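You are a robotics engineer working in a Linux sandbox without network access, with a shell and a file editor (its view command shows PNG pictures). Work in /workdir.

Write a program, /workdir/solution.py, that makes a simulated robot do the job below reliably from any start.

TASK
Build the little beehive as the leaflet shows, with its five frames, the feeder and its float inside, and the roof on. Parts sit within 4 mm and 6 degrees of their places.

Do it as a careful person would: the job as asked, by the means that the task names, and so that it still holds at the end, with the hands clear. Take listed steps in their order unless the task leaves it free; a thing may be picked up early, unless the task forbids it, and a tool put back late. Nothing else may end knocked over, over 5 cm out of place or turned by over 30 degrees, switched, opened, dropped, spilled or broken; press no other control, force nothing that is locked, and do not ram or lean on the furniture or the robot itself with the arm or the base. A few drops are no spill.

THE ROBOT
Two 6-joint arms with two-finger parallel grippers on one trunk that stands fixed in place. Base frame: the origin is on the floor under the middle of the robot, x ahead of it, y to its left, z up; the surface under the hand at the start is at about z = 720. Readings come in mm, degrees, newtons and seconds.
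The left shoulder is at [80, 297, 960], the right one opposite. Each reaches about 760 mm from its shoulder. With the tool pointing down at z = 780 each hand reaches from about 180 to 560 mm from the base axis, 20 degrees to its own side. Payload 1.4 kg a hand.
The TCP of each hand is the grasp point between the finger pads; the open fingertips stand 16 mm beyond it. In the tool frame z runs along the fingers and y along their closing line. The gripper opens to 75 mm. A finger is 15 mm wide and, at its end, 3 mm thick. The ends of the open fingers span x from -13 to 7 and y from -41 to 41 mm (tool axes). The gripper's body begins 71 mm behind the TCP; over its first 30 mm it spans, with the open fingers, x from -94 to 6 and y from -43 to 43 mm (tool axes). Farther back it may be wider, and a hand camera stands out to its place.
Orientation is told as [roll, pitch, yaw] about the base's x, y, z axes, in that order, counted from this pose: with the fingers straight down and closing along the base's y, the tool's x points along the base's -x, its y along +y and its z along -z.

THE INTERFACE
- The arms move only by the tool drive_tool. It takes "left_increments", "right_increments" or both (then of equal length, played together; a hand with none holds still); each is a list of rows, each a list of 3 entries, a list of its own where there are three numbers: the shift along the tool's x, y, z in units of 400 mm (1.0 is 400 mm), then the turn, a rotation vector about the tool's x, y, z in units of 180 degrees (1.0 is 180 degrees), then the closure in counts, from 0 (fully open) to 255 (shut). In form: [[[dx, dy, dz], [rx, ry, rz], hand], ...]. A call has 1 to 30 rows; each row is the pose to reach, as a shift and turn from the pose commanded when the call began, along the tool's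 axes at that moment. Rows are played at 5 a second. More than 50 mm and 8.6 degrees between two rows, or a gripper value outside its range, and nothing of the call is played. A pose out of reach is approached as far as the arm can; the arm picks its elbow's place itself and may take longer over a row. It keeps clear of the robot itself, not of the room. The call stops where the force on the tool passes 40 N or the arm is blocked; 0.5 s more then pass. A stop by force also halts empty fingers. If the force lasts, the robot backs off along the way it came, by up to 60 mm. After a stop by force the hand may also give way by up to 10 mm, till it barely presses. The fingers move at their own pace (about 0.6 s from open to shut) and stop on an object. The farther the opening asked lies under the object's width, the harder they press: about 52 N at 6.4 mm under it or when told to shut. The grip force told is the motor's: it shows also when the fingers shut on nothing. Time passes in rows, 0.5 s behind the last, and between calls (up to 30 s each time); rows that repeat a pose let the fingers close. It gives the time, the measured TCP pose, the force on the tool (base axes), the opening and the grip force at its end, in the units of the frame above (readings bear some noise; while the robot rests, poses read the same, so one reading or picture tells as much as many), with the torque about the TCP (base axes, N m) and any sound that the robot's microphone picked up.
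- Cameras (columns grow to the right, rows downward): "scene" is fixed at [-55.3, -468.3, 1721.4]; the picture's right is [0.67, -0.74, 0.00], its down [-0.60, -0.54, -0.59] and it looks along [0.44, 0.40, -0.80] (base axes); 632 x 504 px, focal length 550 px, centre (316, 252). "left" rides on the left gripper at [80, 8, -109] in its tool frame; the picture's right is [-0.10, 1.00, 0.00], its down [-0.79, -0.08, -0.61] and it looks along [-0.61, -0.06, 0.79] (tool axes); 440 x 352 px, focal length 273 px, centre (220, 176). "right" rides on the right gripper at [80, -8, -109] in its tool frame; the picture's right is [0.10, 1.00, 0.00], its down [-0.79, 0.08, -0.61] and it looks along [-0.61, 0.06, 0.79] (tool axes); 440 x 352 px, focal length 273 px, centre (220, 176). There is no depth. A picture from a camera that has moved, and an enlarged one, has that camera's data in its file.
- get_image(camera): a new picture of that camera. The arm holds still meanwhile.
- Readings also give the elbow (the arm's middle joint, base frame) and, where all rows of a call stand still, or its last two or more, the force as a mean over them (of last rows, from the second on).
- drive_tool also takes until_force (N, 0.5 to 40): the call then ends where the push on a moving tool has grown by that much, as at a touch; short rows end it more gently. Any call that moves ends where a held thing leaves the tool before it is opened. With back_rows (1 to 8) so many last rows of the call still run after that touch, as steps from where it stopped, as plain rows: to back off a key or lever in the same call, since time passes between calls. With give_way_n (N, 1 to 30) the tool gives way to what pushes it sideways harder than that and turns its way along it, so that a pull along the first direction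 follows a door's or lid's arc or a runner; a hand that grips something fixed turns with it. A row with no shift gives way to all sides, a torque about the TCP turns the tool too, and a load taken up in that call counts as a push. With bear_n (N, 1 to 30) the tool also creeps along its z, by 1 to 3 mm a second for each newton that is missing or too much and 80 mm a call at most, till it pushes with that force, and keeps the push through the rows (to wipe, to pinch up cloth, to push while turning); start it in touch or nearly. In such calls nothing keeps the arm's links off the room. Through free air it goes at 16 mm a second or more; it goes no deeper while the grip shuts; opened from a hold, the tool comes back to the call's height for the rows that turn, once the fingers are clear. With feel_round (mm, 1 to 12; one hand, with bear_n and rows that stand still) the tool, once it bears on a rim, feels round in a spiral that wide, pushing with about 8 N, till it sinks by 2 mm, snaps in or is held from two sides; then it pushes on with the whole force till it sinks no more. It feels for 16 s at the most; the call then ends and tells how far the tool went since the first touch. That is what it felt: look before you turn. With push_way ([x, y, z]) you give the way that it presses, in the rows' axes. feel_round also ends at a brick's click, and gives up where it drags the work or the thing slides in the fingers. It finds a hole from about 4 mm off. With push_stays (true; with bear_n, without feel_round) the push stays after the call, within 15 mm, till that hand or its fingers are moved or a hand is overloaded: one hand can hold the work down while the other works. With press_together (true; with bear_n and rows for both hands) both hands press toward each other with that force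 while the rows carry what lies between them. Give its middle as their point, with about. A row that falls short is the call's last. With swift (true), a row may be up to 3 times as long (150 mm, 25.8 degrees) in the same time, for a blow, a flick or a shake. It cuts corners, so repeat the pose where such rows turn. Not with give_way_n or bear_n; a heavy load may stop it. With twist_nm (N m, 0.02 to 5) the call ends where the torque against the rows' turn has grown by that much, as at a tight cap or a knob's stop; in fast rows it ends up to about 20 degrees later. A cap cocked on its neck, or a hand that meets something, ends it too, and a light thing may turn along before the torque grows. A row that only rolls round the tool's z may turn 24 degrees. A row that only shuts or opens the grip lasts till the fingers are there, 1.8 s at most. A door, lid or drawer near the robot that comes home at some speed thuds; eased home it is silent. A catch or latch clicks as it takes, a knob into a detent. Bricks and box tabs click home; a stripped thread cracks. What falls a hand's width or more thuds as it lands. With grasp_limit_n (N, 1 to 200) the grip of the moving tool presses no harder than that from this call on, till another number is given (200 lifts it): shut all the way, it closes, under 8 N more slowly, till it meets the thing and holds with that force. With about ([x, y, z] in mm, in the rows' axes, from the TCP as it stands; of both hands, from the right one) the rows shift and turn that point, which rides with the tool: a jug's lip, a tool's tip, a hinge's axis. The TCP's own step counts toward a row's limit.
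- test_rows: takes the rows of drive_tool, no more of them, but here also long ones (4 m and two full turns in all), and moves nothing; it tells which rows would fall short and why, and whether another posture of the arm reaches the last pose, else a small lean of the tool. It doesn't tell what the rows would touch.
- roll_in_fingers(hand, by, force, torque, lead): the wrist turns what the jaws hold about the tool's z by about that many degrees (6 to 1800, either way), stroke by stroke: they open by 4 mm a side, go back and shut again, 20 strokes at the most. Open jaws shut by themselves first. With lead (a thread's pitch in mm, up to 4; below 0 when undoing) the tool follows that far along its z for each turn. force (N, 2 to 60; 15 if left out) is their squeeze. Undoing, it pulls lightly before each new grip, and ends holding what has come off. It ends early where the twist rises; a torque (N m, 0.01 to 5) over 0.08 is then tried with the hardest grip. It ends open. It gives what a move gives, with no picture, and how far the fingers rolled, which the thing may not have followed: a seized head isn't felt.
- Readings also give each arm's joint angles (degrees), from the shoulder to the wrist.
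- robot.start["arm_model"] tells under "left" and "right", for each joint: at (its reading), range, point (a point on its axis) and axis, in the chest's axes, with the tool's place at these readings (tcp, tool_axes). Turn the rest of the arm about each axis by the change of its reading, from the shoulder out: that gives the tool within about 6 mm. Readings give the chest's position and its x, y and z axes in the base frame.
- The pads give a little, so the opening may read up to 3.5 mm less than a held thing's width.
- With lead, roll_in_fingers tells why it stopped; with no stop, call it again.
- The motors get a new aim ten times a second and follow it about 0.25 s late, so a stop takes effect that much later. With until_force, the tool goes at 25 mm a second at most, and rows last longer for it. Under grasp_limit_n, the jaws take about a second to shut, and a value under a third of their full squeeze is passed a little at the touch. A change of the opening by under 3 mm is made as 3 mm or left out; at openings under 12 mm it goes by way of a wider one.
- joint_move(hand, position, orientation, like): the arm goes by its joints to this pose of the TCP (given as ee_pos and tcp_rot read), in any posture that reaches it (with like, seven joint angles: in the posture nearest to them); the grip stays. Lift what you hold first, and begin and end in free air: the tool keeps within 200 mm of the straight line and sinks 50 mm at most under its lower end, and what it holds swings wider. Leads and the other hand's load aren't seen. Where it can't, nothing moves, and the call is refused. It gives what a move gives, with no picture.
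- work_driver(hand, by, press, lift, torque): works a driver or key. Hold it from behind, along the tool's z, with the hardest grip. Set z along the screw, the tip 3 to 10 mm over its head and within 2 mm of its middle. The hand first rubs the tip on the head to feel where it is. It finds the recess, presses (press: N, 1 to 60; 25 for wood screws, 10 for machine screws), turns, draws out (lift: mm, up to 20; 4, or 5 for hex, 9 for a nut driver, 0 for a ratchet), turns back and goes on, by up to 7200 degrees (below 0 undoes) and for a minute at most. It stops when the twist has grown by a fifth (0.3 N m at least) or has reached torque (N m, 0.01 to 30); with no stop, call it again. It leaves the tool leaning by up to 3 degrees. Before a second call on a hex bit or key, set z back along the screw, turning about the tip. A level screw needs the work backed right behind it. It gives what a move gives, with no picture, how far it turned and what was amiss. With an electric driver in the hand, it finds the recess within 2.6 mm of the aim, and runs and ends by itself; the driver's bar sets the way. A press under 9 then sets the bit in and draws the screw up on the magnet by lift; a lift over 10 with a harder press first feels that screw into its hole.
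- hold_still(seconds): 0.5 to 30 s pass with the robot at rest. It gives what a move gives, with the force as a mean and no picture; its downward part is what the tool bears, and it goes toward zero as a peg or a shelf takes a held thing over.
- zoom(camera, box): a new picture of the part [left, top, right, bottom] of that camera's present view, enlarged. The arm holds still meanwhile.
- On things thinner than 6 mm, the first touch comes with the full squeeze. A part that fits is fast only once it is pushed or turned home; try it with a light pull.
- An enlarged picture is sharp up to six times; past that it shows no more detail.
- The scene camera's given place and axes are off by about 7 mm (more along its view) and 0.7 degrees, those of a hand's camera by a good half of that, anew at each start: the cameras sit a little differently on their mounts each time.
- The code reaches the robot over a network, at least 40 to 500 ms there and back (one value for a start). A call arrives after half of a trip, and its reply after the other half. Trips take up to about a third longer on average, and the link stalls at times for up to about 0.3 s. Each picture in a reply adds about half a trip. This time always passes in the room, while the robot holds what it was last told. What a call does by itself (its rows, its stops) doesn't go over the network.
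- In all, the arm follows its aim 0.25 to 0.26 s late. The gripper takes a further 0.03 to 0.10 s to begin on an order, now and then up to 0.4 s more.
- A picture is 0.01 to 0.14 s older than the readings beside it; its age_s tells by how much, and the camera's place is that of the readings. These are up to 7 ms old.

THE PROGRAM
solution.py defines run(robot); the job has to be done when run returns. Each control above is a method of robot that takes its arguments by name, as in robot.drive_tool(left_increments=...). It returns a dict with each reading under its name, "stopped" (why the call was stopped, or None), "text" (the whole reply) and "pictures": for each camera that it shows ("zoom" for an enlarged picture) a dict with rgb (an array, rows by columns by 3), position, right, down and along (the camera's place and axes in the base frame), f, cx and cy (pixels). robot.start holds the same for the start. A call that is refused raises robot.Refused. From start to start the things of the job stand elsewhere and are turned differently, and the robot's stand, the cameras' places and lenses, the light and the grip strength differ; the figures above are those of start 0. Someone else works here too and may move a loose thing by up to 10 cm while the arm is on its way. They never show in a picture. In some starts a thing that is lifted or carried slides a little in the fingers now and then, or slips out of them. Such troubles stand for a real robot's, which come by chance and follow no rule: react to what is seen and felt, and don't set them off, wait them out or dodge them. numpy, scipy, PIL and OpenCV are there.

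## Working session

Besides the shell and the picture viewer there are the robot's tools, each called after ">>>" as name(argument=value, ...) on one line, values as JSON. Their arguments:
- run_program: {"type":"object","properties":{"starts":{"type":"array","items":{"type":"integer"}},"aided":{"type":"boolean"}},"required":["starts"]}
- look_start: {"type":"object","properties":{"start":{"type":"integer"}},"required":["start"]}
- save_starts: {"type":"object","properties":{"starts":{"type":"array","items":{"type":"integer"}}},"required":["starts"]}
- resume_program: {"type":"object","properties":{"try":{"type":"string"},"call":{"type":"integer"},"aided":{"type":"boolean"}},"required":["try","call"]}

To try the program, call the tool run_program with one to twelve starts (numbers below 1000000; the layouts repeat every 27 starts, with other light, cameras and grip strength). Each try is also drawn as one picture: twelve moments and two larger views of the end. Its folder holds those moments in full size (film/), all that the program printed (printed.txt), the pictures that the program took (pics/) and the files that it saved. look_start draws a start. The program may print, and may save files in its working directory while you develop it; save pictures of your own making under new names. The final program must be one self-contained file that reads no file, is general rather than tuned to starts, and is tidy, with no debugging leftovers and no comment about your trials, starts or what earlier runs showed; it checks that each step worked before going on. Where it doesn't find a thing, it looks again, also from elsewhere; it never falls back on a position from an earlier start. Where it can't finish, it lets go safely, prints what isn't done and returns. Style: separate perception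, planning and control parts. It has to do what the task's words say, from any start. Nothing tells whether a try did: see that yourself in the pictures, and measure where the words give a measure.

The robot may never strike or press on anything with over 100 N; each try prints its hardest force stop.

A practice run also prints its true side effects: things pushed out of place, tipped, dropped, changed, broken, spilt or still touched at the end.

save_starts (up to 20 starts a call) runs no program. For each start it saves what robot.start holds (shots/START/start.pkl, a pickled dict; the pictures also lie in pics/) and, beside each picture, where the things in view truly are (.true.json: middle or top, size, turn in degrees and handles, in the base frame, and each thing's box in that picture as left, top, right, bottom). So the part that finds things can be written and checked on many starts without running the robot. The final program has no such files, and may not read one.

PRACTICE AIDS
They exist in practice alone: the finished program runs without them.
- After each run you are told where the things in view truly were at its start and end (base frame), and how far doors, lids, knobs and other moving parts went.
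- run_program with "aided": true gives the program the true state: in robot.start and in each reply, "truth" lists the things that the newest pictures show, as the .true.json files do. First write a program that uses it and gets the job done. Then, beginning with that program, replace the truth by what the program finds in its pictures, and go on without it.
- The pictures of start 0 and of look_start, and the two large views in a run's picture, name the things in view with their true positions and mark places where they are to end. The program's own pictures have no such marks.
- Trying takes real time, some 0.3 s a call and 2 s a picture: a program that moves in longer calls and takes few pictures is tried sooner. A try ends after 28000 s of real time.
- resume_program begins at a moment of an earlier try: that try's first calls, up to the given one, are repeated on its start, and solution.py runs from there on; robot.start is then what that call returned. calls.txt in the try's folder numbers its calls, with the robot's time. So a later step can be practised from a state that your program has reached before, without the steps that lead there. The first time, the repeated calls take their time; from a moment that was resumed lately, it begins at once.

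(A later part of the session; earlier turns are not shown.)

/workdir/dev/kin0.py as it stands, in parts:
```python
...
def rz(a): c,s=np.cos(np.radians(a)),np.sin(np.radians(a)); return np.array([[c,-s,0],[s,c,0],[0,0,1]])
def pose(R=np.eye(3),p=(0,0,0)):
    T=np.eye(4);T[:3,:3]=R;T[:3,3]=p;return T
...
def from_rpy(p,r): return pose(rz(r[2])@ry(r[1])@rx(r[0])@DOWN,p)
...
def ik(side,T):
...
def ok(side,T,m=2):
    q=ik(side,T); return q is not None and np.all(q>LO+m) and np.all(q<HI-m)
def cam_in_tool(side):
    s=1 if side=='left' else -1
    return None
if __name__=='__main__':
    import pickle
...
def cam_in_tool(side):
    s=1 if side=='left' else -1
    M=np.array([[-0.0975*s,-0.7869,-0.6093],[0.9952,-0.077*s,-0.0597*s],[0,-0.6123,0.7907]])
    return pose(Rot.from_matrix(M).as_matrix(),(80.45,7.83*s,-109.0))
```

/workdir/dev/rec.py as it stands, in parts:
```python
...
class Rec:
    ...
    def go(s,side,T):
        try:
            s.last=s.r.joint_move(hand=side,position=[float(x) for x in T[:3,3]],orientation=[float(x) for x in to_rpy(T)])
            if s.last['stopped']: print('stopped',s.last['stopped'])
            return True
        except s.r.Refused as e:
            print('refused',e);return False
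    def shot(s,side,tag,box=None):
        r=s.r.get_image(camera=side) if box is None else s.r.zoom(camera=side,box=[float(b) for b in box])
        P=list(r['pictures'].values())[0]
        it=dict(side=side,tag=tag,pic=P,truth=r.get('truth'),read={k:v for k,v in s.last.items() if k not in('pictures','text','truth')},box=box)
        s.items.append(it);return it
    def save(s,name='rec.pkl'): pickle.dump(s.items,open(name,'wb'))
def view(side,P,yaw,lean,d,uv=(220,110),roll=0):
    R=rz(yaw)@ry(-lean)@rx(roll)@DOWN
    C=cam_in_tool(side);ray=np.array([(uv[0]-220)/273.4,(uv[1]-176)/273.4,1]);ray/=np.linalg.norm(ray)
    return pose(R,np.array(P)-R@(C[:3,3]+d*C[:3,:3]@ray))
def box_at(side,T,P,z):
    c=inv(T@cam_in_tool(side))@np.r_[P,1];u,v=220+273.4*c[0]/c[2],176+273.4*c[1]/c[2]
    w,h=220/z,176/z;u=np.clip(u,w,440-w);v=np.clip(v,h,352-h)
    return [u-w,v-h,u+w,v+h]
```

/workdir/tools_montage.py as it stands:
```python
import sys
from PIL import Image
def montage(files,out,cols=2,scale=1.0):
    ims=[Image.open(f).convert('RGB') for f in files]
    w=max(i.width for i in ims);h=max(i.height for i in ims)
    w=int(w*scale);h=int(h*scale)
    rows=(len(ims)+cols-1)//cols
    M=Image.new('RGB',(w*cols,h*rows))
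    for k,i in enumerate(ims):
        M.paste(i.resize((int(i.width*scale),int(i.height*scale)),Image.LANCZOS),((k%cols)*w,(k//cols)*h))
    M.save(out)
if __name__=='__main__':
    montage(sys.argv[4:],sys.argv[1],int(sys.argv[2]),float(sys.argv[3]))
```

>>> run_program(starts=[5,8,6,1], aided=true)

```text
start 5: the program ran to its end; ended at 1 s after 11 calls; force stops 0; side effects: none; picture: runs/006_start5/film.png
truly, at the start (base frame, mm): hive floor middle [293.0, 14.0, 785.0], turned -86.0 degrees; hive end wall middle [375.0, 380.0, 785.0], turned -90.0 degrees; hive end wall middle [375.0, 343.0, 785.0], turned -90.0 degrees; hive front wall middle [375.0, 299.0, 785.0], turned 0.0 degrees; hive back wall middle [375.0, 246.0, 785.0], turned 0.0 degrees; notched runner middle [375.0, 203.0, 743.0], turned 0.0 degrees; notched runner middle [375.0, 170.0, 743.0], turned 0.0 degrees; comb frame middle [405.0, -172.0, 774.0], turned -90.0 degrees; comb frame middle [405.0, -212.0, 774.0], turned -90.0 degrees; comb frame middle [405.0, -252.0, 774.0], turned -90.0 degrees; comb frame middle [405.0, -292.0, 774.0], turned -90.0 degrees; comb frame middle [405.0, -332.0, 774.0], turned -90.0 degrees; syrup feeder middle [405.0, -372.0, 774.0], turned -90.0 degrees; entrance block middle [193.0, 360.0, 735.0], turned -31.0 degrees; crown board middle [442.0, 559.0, 734.0], turned -117.0 degrees; feed hole cork middle [489.0, -77.0, 732.0], turned -171.0 degrees
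truly, at the end (base frame, mm): hive floor middle [293.0, 14.0, 785.0], turned -86.0 degrees; hive end wall middle [375.0, 380.0, 785.0], turned -90.0 degrees; hive end wall middle [375.0, 343.0, 785.0], turned -90.0 degrees; hive front wall middle [375.0, 299.0, 785.0], turned 0.0 degrees; hive back wall middle [375.0, 246.0, 785.0], turned 0.0 degrees; notched runner middle [375.0, 203.0, 743.0], turned 0.0 degrees; notched runner middle [375.0, 170.0, 743.0], turned 0.0 degrees; comb frame middle [405.0, -172.0, 774.0], turned -90.0 degrees; comb frame middle [405.0, -212.0, 774.0], turned -90.0 degrees; comb frame middle [405.0, -252.0, 774.0], turned -90.0 degrees; comb frame middle [405.0, -292.0, 774.0], turned -90.0 degrees; comb frame middle [405.0, -332.0, 774.0], turned -90.0 degrees; syrup feeder middle [405.0, -372.0, 774.0], turned -90.0 degrees; entrance block middle [193.0, 360.0, 735.0], turned -31.0 degrees; crown board middle [442.0, 559.0, 734.0], turned -117.0 degrees; feed hole cork middle [489.0, -77.0, 732.0], turned -171.0 degrees
refused it found no way there; nothing moved
refused it found no way there; nothing moved
['hive floor', 'hive end wall', 'hive front wall', 'hive back wall', 'notched runner', 'comb frame', 'syrup feeder', 'entrance block', 'crown board', 'feed hole cork']

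start 8: the program ran to its end; ended at 1 s after 9 calls; force stops 0; side effects: none; picture: runs/006_start8/film.png
truly, at the start (base frame, mm): hive floor middle [400.0, 49.0, 785.0], turned -100.0 degrees; hive end wall middle [375.0, 430.0, 785.0], turned -90.0 degrees; hive end wall middle [375.0, 393.0, 785.0], turned -90.0 degrees; hive front wall middle [375.0, 349.0, 785.0], turned 0.0 degrees; hive back wall middle [375.0, 296.0, 785.0], turned 0.0 degrees; notched runner middle [375.0, 253.0, 743.0], turned 0.0 degrees; notched runner middle [375.0, 220.0, 743.0], turned 0.0 degrees; comb frame middle [405.0, -122.0, 774.0], turned -90.0 degrees; comb frame middle [405.0, -162.0, 774.0], turned -90.0 degrees; comb frame middle [405.0, -202.0, 774.0], turned -90.0 degrees; comb frame middle [405.0, -242.0, 774.0], turned -90.0 degrees; comb frame middle [405.0, -282.0, 774.0], turned -90.0 degrees; syrup feeder middle [405.0, -322.0, 774.0], turned -90.0 degrees; feeder float middle [215.0, -296.0, 726.0], turned -119.0 degrees; crown board middle [373.0, 632.0, 734.0], turned 35.0 degrees; hive roof middle [261.0, -518.0, 754.0], turned 100.0 degrees
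truly, at the end (base frame, mm): hive floor middle [400.0, 49.0, 785.0], turned -100.0 degrees; hive end wall middle [375.0, 430.0, 785.0], turned -90.0 degrees; hive end wall middle [375.0, 393.0, 785.0], turned -90.0 degrees; hive front wall middle [375.0, 349.0, 785.0], turned 0.0 degrees; hive back wall middle [375.0, 296.0, 785.0], turned 0.0 degrees; notched runner middle [375.0, 253.0, 743.0], turned 0.0 degrees; notched runner middle [375.0, 220.0, 743.0], turned 0.0 degrees; comb frame middle [405.0, -122.0, 774.0], turned -90.0 degrees; comb frame middle [405.0, -162.0, 774.0], turned -90.0 degrees; comb frame middle [405.0, -202.0, 774.0], turned -90.0 degrees; comb frame middle [405.0, -242.0, 774.0], turned -90.0 degrees; comb frame middle [405.0, -282.0, 774.0], turned -90.0 degrees; syrup feeder middle [405.0, -322.0, 774.0], turned -90.0 degrees; feeder float middle [215.0, -296.0, 726.0], turned -119.0 degrees; crown board middle [373.0, 632.0, 734.0], turned 35.0 degrees; hive roof middle [261.0, -518.0, 754.0], turned 100.0 degrees
refused it found no way there; nothing moved
refused it found no way there; nothing moved
['hive floor', 'hive end wall', 'hive front wall', 'hive back wall', 'notched runner', 'comb frame', 'syrup feeder', 'feeder float', 'crown board', 'hive roof']

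start 6: the program ran to its end; ended at 6 s after 10 calls; force stops 0; side effects: none; picture: runs/006_start6/film.png
truly, at the start (base frame, mm): hive floor middle [373.0, 181.0, 785.0], turned -91.0 degrees; hive end wall middle [375.0, 580.0, 785.0], turned -90.0 degrees; hive end wall middle [375.0, 543.0, 785.0], turned -90.0 degrees; hive front wall middle [375.0, 500.0, 785.0], turned 0.0 degrees; hive back wall middle [375.0, 447.0, 785.0], turned 0.0 degrees; notched runner middle [375.0, 403.0, 743.0], turned 0.0 degrees; notched runner middle [375.0, 370.0, 743.0], turned 0.0 degrees; comb frame middle [405.0, 28.0, 774.0], turned -90.0 degrees; comb frame middle [405.0, -12.0, 774.0], turned -90.0 degrees; comb frame middle [405.0, -52.0, 774.0], turned -90.0 degrees; comb frame middle [405.0, -92.0, 774.0], turned -90.0 degrees; comb frame middle [405.0, -132.0, 774.0], turned -90.0 degrees; syrup feeder middle [405.0, -172.0, 774.0], turned -90.0 degrees; feeder float middle [211.0, -1.0, 726.0], turned 29.0 degrees; entrance block middle [187.0, 105.0, 735.0], turned 57.0 degrees; crown board middle [370.0, 747.0, 734.0], turned 31.0 degrees
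truly, at the end (base frame, mm): hive floor middle [373.0, 181.0, 785.0], turned -91.0 degrees; hive end wall middle [375.0, 580.0, 785.0], turned -90.0 degrees; hive end wall middle [375.0, 543.0, 785.0], turned -90.0 degrees; hive front wall middle [375.0, 500.0, 785.0], turned 0.0 degrees; hive back wall middle [375.0, 447.0, 785.0], turned 0.0 degrees; notched runner middle [375.0, 403.0, 743.0], turned 0.0 degrees; notched runner middle [375.0, 370.0, 743.0], turned 0.0 degrees; comb frame middle [405.0, 28.0, 774.0], turned -90.0 degrees; comb frame middle [405.0, -12.0, 774.0], turned -90.0 degrees; comb frame middle [405.0, -52.0, 774.0], turned -90.0 degrees; comb frame middle [405.0, -92.0, 774.0], turned -90.0 degrees; comb frame middle [405.0, -132.0, 774.0], turned -90.0 degrees; syrup feeder middle [405.0, -172.0, 774.0], turned -90.0 degrees; feeder float middle [211.0, -1.0, 726.0], turned 29.0 degrees; entrance block middle [187.0, 105.0, 735.0], turned 57.0 degrees; crown board middle [370.0, 747.0, 734.0], turned 31.0 degrees
refused it found no way there; nothing moved
refused it found no way there; nothing moved
['hive floor', 'hive end wall', 'hive front wall', 'hive back wall', 'notched runner', 'comb frame', 'syrup feeder', 'feeder float', 'entrance block', 'crown board']

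start 1: the program ran to its end; ended at 1 s after 10 calls; force stops 0; side effects: none; picture: runs/006_start1/film.png
truly, at the start (base frame, mm): hive floor middle [475.0, 43.0, 785.0], turned -81.0 degrees; hive end wall middle [525.0, 430.0, 785.0], turned -90.0 degrees; hive end wall middle [525.0, 393.0, 785.0], turned -90.0 degrees; hive front wall middle [525.0, 349.0, 785.0], turned 0.0 degrees; hive back wall middle [525.0, 296.0, 785.0], turned 0.0 degrees; notched runner middle [525.0, 253.0, 743.0], turned 0.0 degrees; notched runner middle [525.0, 220.0, 743.0], turned 0.0 degrees; comb frame middle [555.0, -122.0, 774.0], turned -90.0 degrees; comb frame middle [555.0, -162.0, 774.0], turned -90.0 degrees; comb frame middle [555.0, -202.0, 774.0], turned -90.0 degrees; comb frame middle [555.0, -242.0, 774.0], turned -90.0 degrees; comb frame middle [555.0, -282.0, 774.0], turned -90.0 degrees; syrup feeder middle [555.0, -322.0, 774.0], turned -90.0 degrees; feeder float middle [355.0, -189.0, 726.0], turned -141.0 degrees; entrance block middle [338.0, 241.0, 735.0], turned 118.0 degrees; crown board middle [493.0, 624.0, 734.0], turned -132.0 degrees
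truly, at the end (base frame, mm): hive floor middle [475.0, 43.0, 785.0], turned -81.0 degrees; hive end wall middle [525.0, 430.0, 785.0], turned -90.0 degrees; hive end wall middle [525.0, 393.0, 785.0], turned -90.0 degrees; hive front wall middle [525.0, 349.0, 785.0], turned 0.0 degrees; hive back wall middle [525.0, 296.0, 785.0], turned 0.0 degrees; notched runner middle [525.0, 253.0, 743.0], turned 0.0 degrees; notched runner middle [525.0, 220.0, 743.0], turned 0.0 degrees; comb frame middle [555.0, -122.0, 774.0], turned -90.0 degrees; comb frame middle [555.0, -162.0, 774.0], turned -90.0 degrees; comb frame middle [555.0, -202.0, 774.0], turned -90.0 degrees; comb frame middle [555.0, -242.0, 774.0], turned -90.0 degrees; comb frame middle [555.0, -282.0, 774.0], turned -90.0 degrees; syrup feeder middle [555.0, -322.0, 774.0], turned -90.0 degrees; feeder float middle [355.0, -189.0, 726.0], turned -141.0 degrees; entrance block middle [338.0, 241.0, 735.0], turned 118.0 degrees; crown board middle [493.0, 624.0, 734.0], turned -132.0 degrees
refused it found no way there; nothing moved
refused it found no way there; nothing moved
['hive floor', 'hive end wall', 'hive front wall', 'hive back wall', 'notched runner', 'comb frame', 'syrup feeder', 'feeder float', 'entrance block', 'crown board']
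```

```bash
cd /workdir; python3 -c "
import sys;sys.path.insert(0,'dev')
from kin0 import *
print(ik('left',from_rpy((200,620,1060),(0,0,60))))"
python3 tools_montage.py v/a.png 3 1 $(ls runs/006_start5/pics/*zoom.png runs/006_start8/pics/*zoom.png | sed -n '1p;2p;3p;4p;6p;7p;8p;12p;13p')
```

```text
[-65.65890133  35.92002877  37.71395051 106.36602072  90.
  -5.65890133]
```

View /workdir/v/a.png

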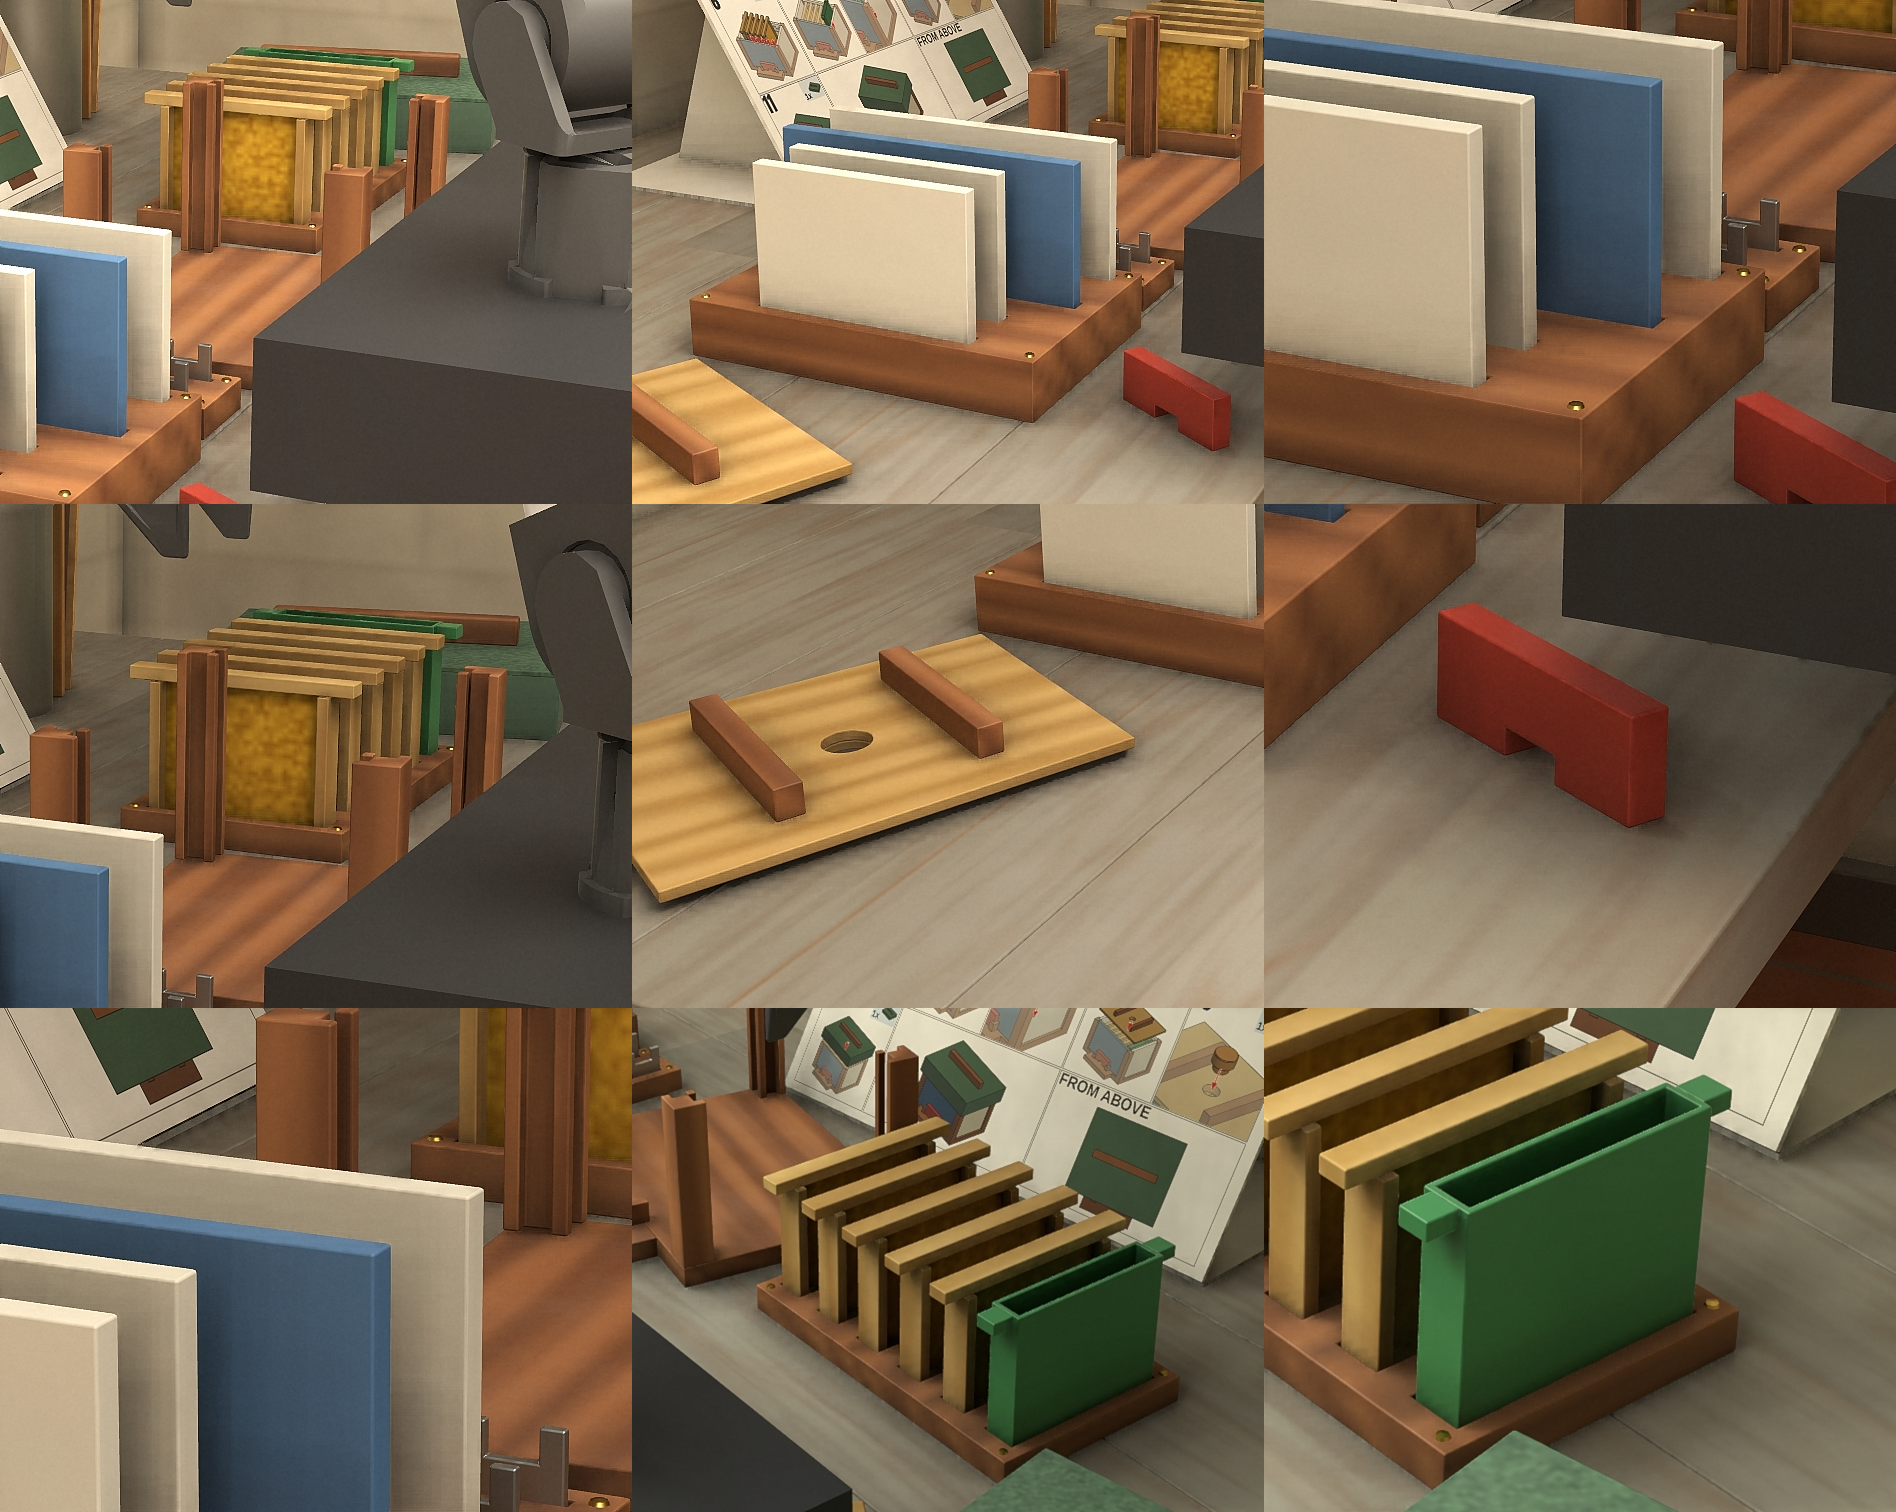

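```bash
cd /workdir; cat >> dev/rec.py <<'EOF'
def clear(side,T,zmin):
    pts=[[0,40,16],[0,-40,16],[-13,40,16],[100,8,-109],[90,8,-90],[-94,43,-71],[-94,-43,-71]]
    w=np.array([(T@np.r_[p,1])[:3] for p in pts])
    return w[:,2].min()>zmin and not ((w[:,0]<190)&(w[:,2]<960)).any() and w[:,0].max()<600
def best_view(side,P,az,el,d,zmin=875,rng=np.random.default_rng(0),n=3000):
    "camera about at azimuth az, elevation el, distance d from P"
    want=np.array(P)+d*np.array([np.cos(np.radians(az))*np.cos(np.radians(el)),np.sin(np.radians(az))*np.cos(np.radians(el)),np.sin(np.radians(el))])
    best=None
    for k in range(n):
        uv=(rng.uniform(110,330),rng.uniform(60,130))
        T=view(side,P,rng.uniform(-150,150),rng.uniform(-30,60),d*rng.uniform(.9,1.4),uv,rng.uniform(-35,35))
        c=np.linalg.norm((T@cam_in_tool(side))[:3,3]-want)
        if (best is None or c<best[0]) and ok(side,T,4) and clear(side,T,zmin): best=(c,T)
    return best[1] if best else None
EOF
cat > solution.py <<'EOF'
import sys; sys.path.insert(0,'/workdir/dev')
from rec import *
def run(robot):
    R=Rec(robot)
    H=pose(rz(-91),(373,181,720))@pose(p=(0,20,0))
    h=lambda *p:(H@np.r_[p,1])[:3]
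    jobs=[('left','hive',h(0,0,60),[(180,70,380),(150,50,350),(110,60,350),(230,80,380)],[(h(106,-75,130),5),(h(-106,-75,130),5),(h(-106,75,130),5),(h(0,-95,20),3)]),
      ('left','post',h(-106,-75,130),[(180,90,170),(0,75,170)],[(h(-106,-75,130),4)]),
      ('left','holder',h(0,-95,20),[(0,85,260),(180,70,260)],[(h(-40,-95,20),5),(h(40,-95,20),5)]),
      ('left','walls',(375,480,800),[(180,80,260),(-110,45,280),(-150,55,280),(130,60,300)],[((290,445,810),5),((290,495,810),5),((460,495,810),5)]),
      ('left','runners',(375,386,750),[(-90,50,280),(-120,40,280),(180,80,260)],[((320,370,750),4),((430,370,750),4)]),
      ('left','crown',(370,747,734),[(-120,70,380),(-100,45,350),(-160,50,350)],[((370,747,734),4)]),
      ('left',None,(300,420,980),None,None),
      ('right','frames',(405,-70,790),[(180,75,300),(-120,50,300),(-170,50,280),(-90,80,300)],[((345,-132,810),5),((405,-172,810),2.5)]),
      ('right','roof',(430,-400,750),[(180,70,400),(-130,55,400),(130,55,400)],[])]
    for side,tag,P,views,zs in jobs:
        if tag is None:
            R.go(side,from_rpy(P,(0,0,20)));continue
        for az,el,d in views:
            T=best_view(side,P,az,el,d)
            if T is None: print('skip',tag);continue
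            if R.go(side,T):
                R.last=robot.hold_still(seconds=0.5)
                R.shot(side,tag)
                R.shot(side,tag,box_at(side,T,P,1.6))
                for p,z in zs: R.shot(side,tag,box_at(side,T,p,z*0.7))
    R.save()
EOF
```

```text
(no output)
```

>>> run_program(starts=[6], aided=true)

```text
start 6: the program ran to its end; ended at 155 s after 152 calls; force stops 0; side effects: none; picture: runs/007_start6/film.png
truly, at the start (base frame, mm): hive floor middle [373.0, 181.0, 785.0], turned -91.0 degrees; hive end wall middle [375.0, 580.0, 785.0], turned -90.0 degrees; hive end wall middle [375.0, 543.0, 785.0], turned -90.0 degrees; hive front wall middle [375.0, 500.0, 785.0], turned 0.0 degrees; hive back wall middle [375.0, 447.0, 785.0], turned 0.0 degrees; notched runner middle [375.0, 403.0, 743.0], turned 0.0 degrees; notched runner middle [375.0, 370.0, 743.0], turned 0.0 degrees; comb frame middle [405.0, 28.0, 774.0], turned -90.0 degrees; comb frame middle [405.0, -12.0, 774.0], turned -90.0 degrees; comb frame middle [405.0, -52.0, 774.0], turned -90.0 degrees; comb frame middle [405.0, -92.0, 774.0], turned -90.0 degrees; comb frame middle [405.0, -132.0, 774.0], turned -90.0 degrees; syrup feeder middle [405.0, -172.0, 774.0], turned -90.0 degrees; feeder float middle [211.0, -1.0, 726.0], turned 29.0 degrees; entrance block middle [187.0, 105.0, 735.0], turned 57.0 degrees; crown board middle [370.0, 747.0, 734.0], turned 31.0 degrees
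truly, at the end (base frame, mm): hive floor middle [373.0, 181.0, 785.0], turned -91.0 degrees; hive end wall middle [375.0, 580.0, 785.0], turned -90.0 degrees; hive end wall middle [375.0, 543.0, 785.0], turned -90.0 degrees; hive front wall middle [375.0, 500.0, 785.0], turned 0.0 degrees; hive back wall middle [375.0, 447.0, 785.0], turned 0.0 degrees; notched runner middle [375.0, 370.0, 743.0], turned 0.0 degrees; comb frame middle [405.0, 28.0, 774.0], turned -90.0 degrees; comb frame middle [405.0, -12.0, 774.0], turned -90.0 degrees; comb frame middle [405.0, -52.0, 774.0], turned -90.0 degrees; comb frame middle [405.0, -92.0, 774.0], turned -90.0 degrees; comb frame middle [405.0, -132.0, 774.0], turned -90.0 degrees; syrup feeder middle [405.0, -172.0, 774.0], turned -90.0 degrees; feeder float middle [211.0, -1.0, 726.0], turned 29.0 degrees; entrance block middle [187.0, 105.0, 735.0], turned 57.0 degrees; crown board middle [370.0, 747.0, 734.0], turned 31.0 degrees; feed hole cork middle [245.0, -100.0, 732.0], turned -127.0 degrees
```

```bash
cd /workdir; cat > dev/sheet.py <<'EOF'
import sys,pickle,cv2,numpy as np
def sheet(ims,out,cols=4,scale=1.0,labels=None):
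    w=int(max(i.shape[1] for i in ims)*scale);h=int(max(i.shape[0] for i in ims)*scale)
    rows=(len(ims)+cols-1)//cols;M=np.zeros((h*rows,w*cols,3),np.uint8)
    for k,i in enumerate(ims):
        i=cv2.resize(np.ascontiguousarray(i),None,fx=scale,fy=scale,interpolation=cv2.INTER_AREA if scale<1 else cv2.INTER_CUBIC) if scale!=1 else i.copy()
        if labels: cv2.putText(i,str(labels[k]),(4,16),0,0.5,(0,0,0),3);cv2.putText(i,str(labels[k]),(4,16),0,0.5,(255,255,0),1)
        M[k//cols*h:k//cols*h+i.shape[0],k%cols*w:k%cols*w+i.shape[1]]=i[:h,:w]
    cv2.imwrite(out,M[...,::-1])
if __name__=='__main__':
    it=pickle.load(open(sys.argv[1],'rb'));idx=eval(sys.argv[2])
    sheet([it[i]['pic']['rgb'] for i in idx],'/workdir/v/a.png',int(sys.argv[3]),float(sys.argv[4]),list(idx))
EOF
python3 -c "
import pickle
it=pickle.load(open('runs/007_start6/rec.pkl','rb'))
print([(i,x['tag']) for i,x in enumerate(it) if x['box'] is None])"
python3 dev/sheet.py runs/007_start6/rec.pkl "[2,5,8,11,20,21,26,29,32,33,40,41,45,46,50,51]" 4 1
```

```text
[(0, 'hive'), (6, 'hive'), (12, 'hive'), (18, 'hive'), (24, 'post'), (27, 'post'), (30, 'holder'), (34, 'holder'), (38, 'walls'), (43, 'walls'), (48, 'walls'), (53, 'walls'), (58, 'runners'), (62, 'runners'), (66, 'runners'), (70, 'crown'), (73, 'crown'), (76, 'crown'), (79, 'frames'), (83, 'frames'), (87, 'frames'), (91, 'frames'), (95, 'roof'), (97, 'roof'), (99, 'roof')]
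```

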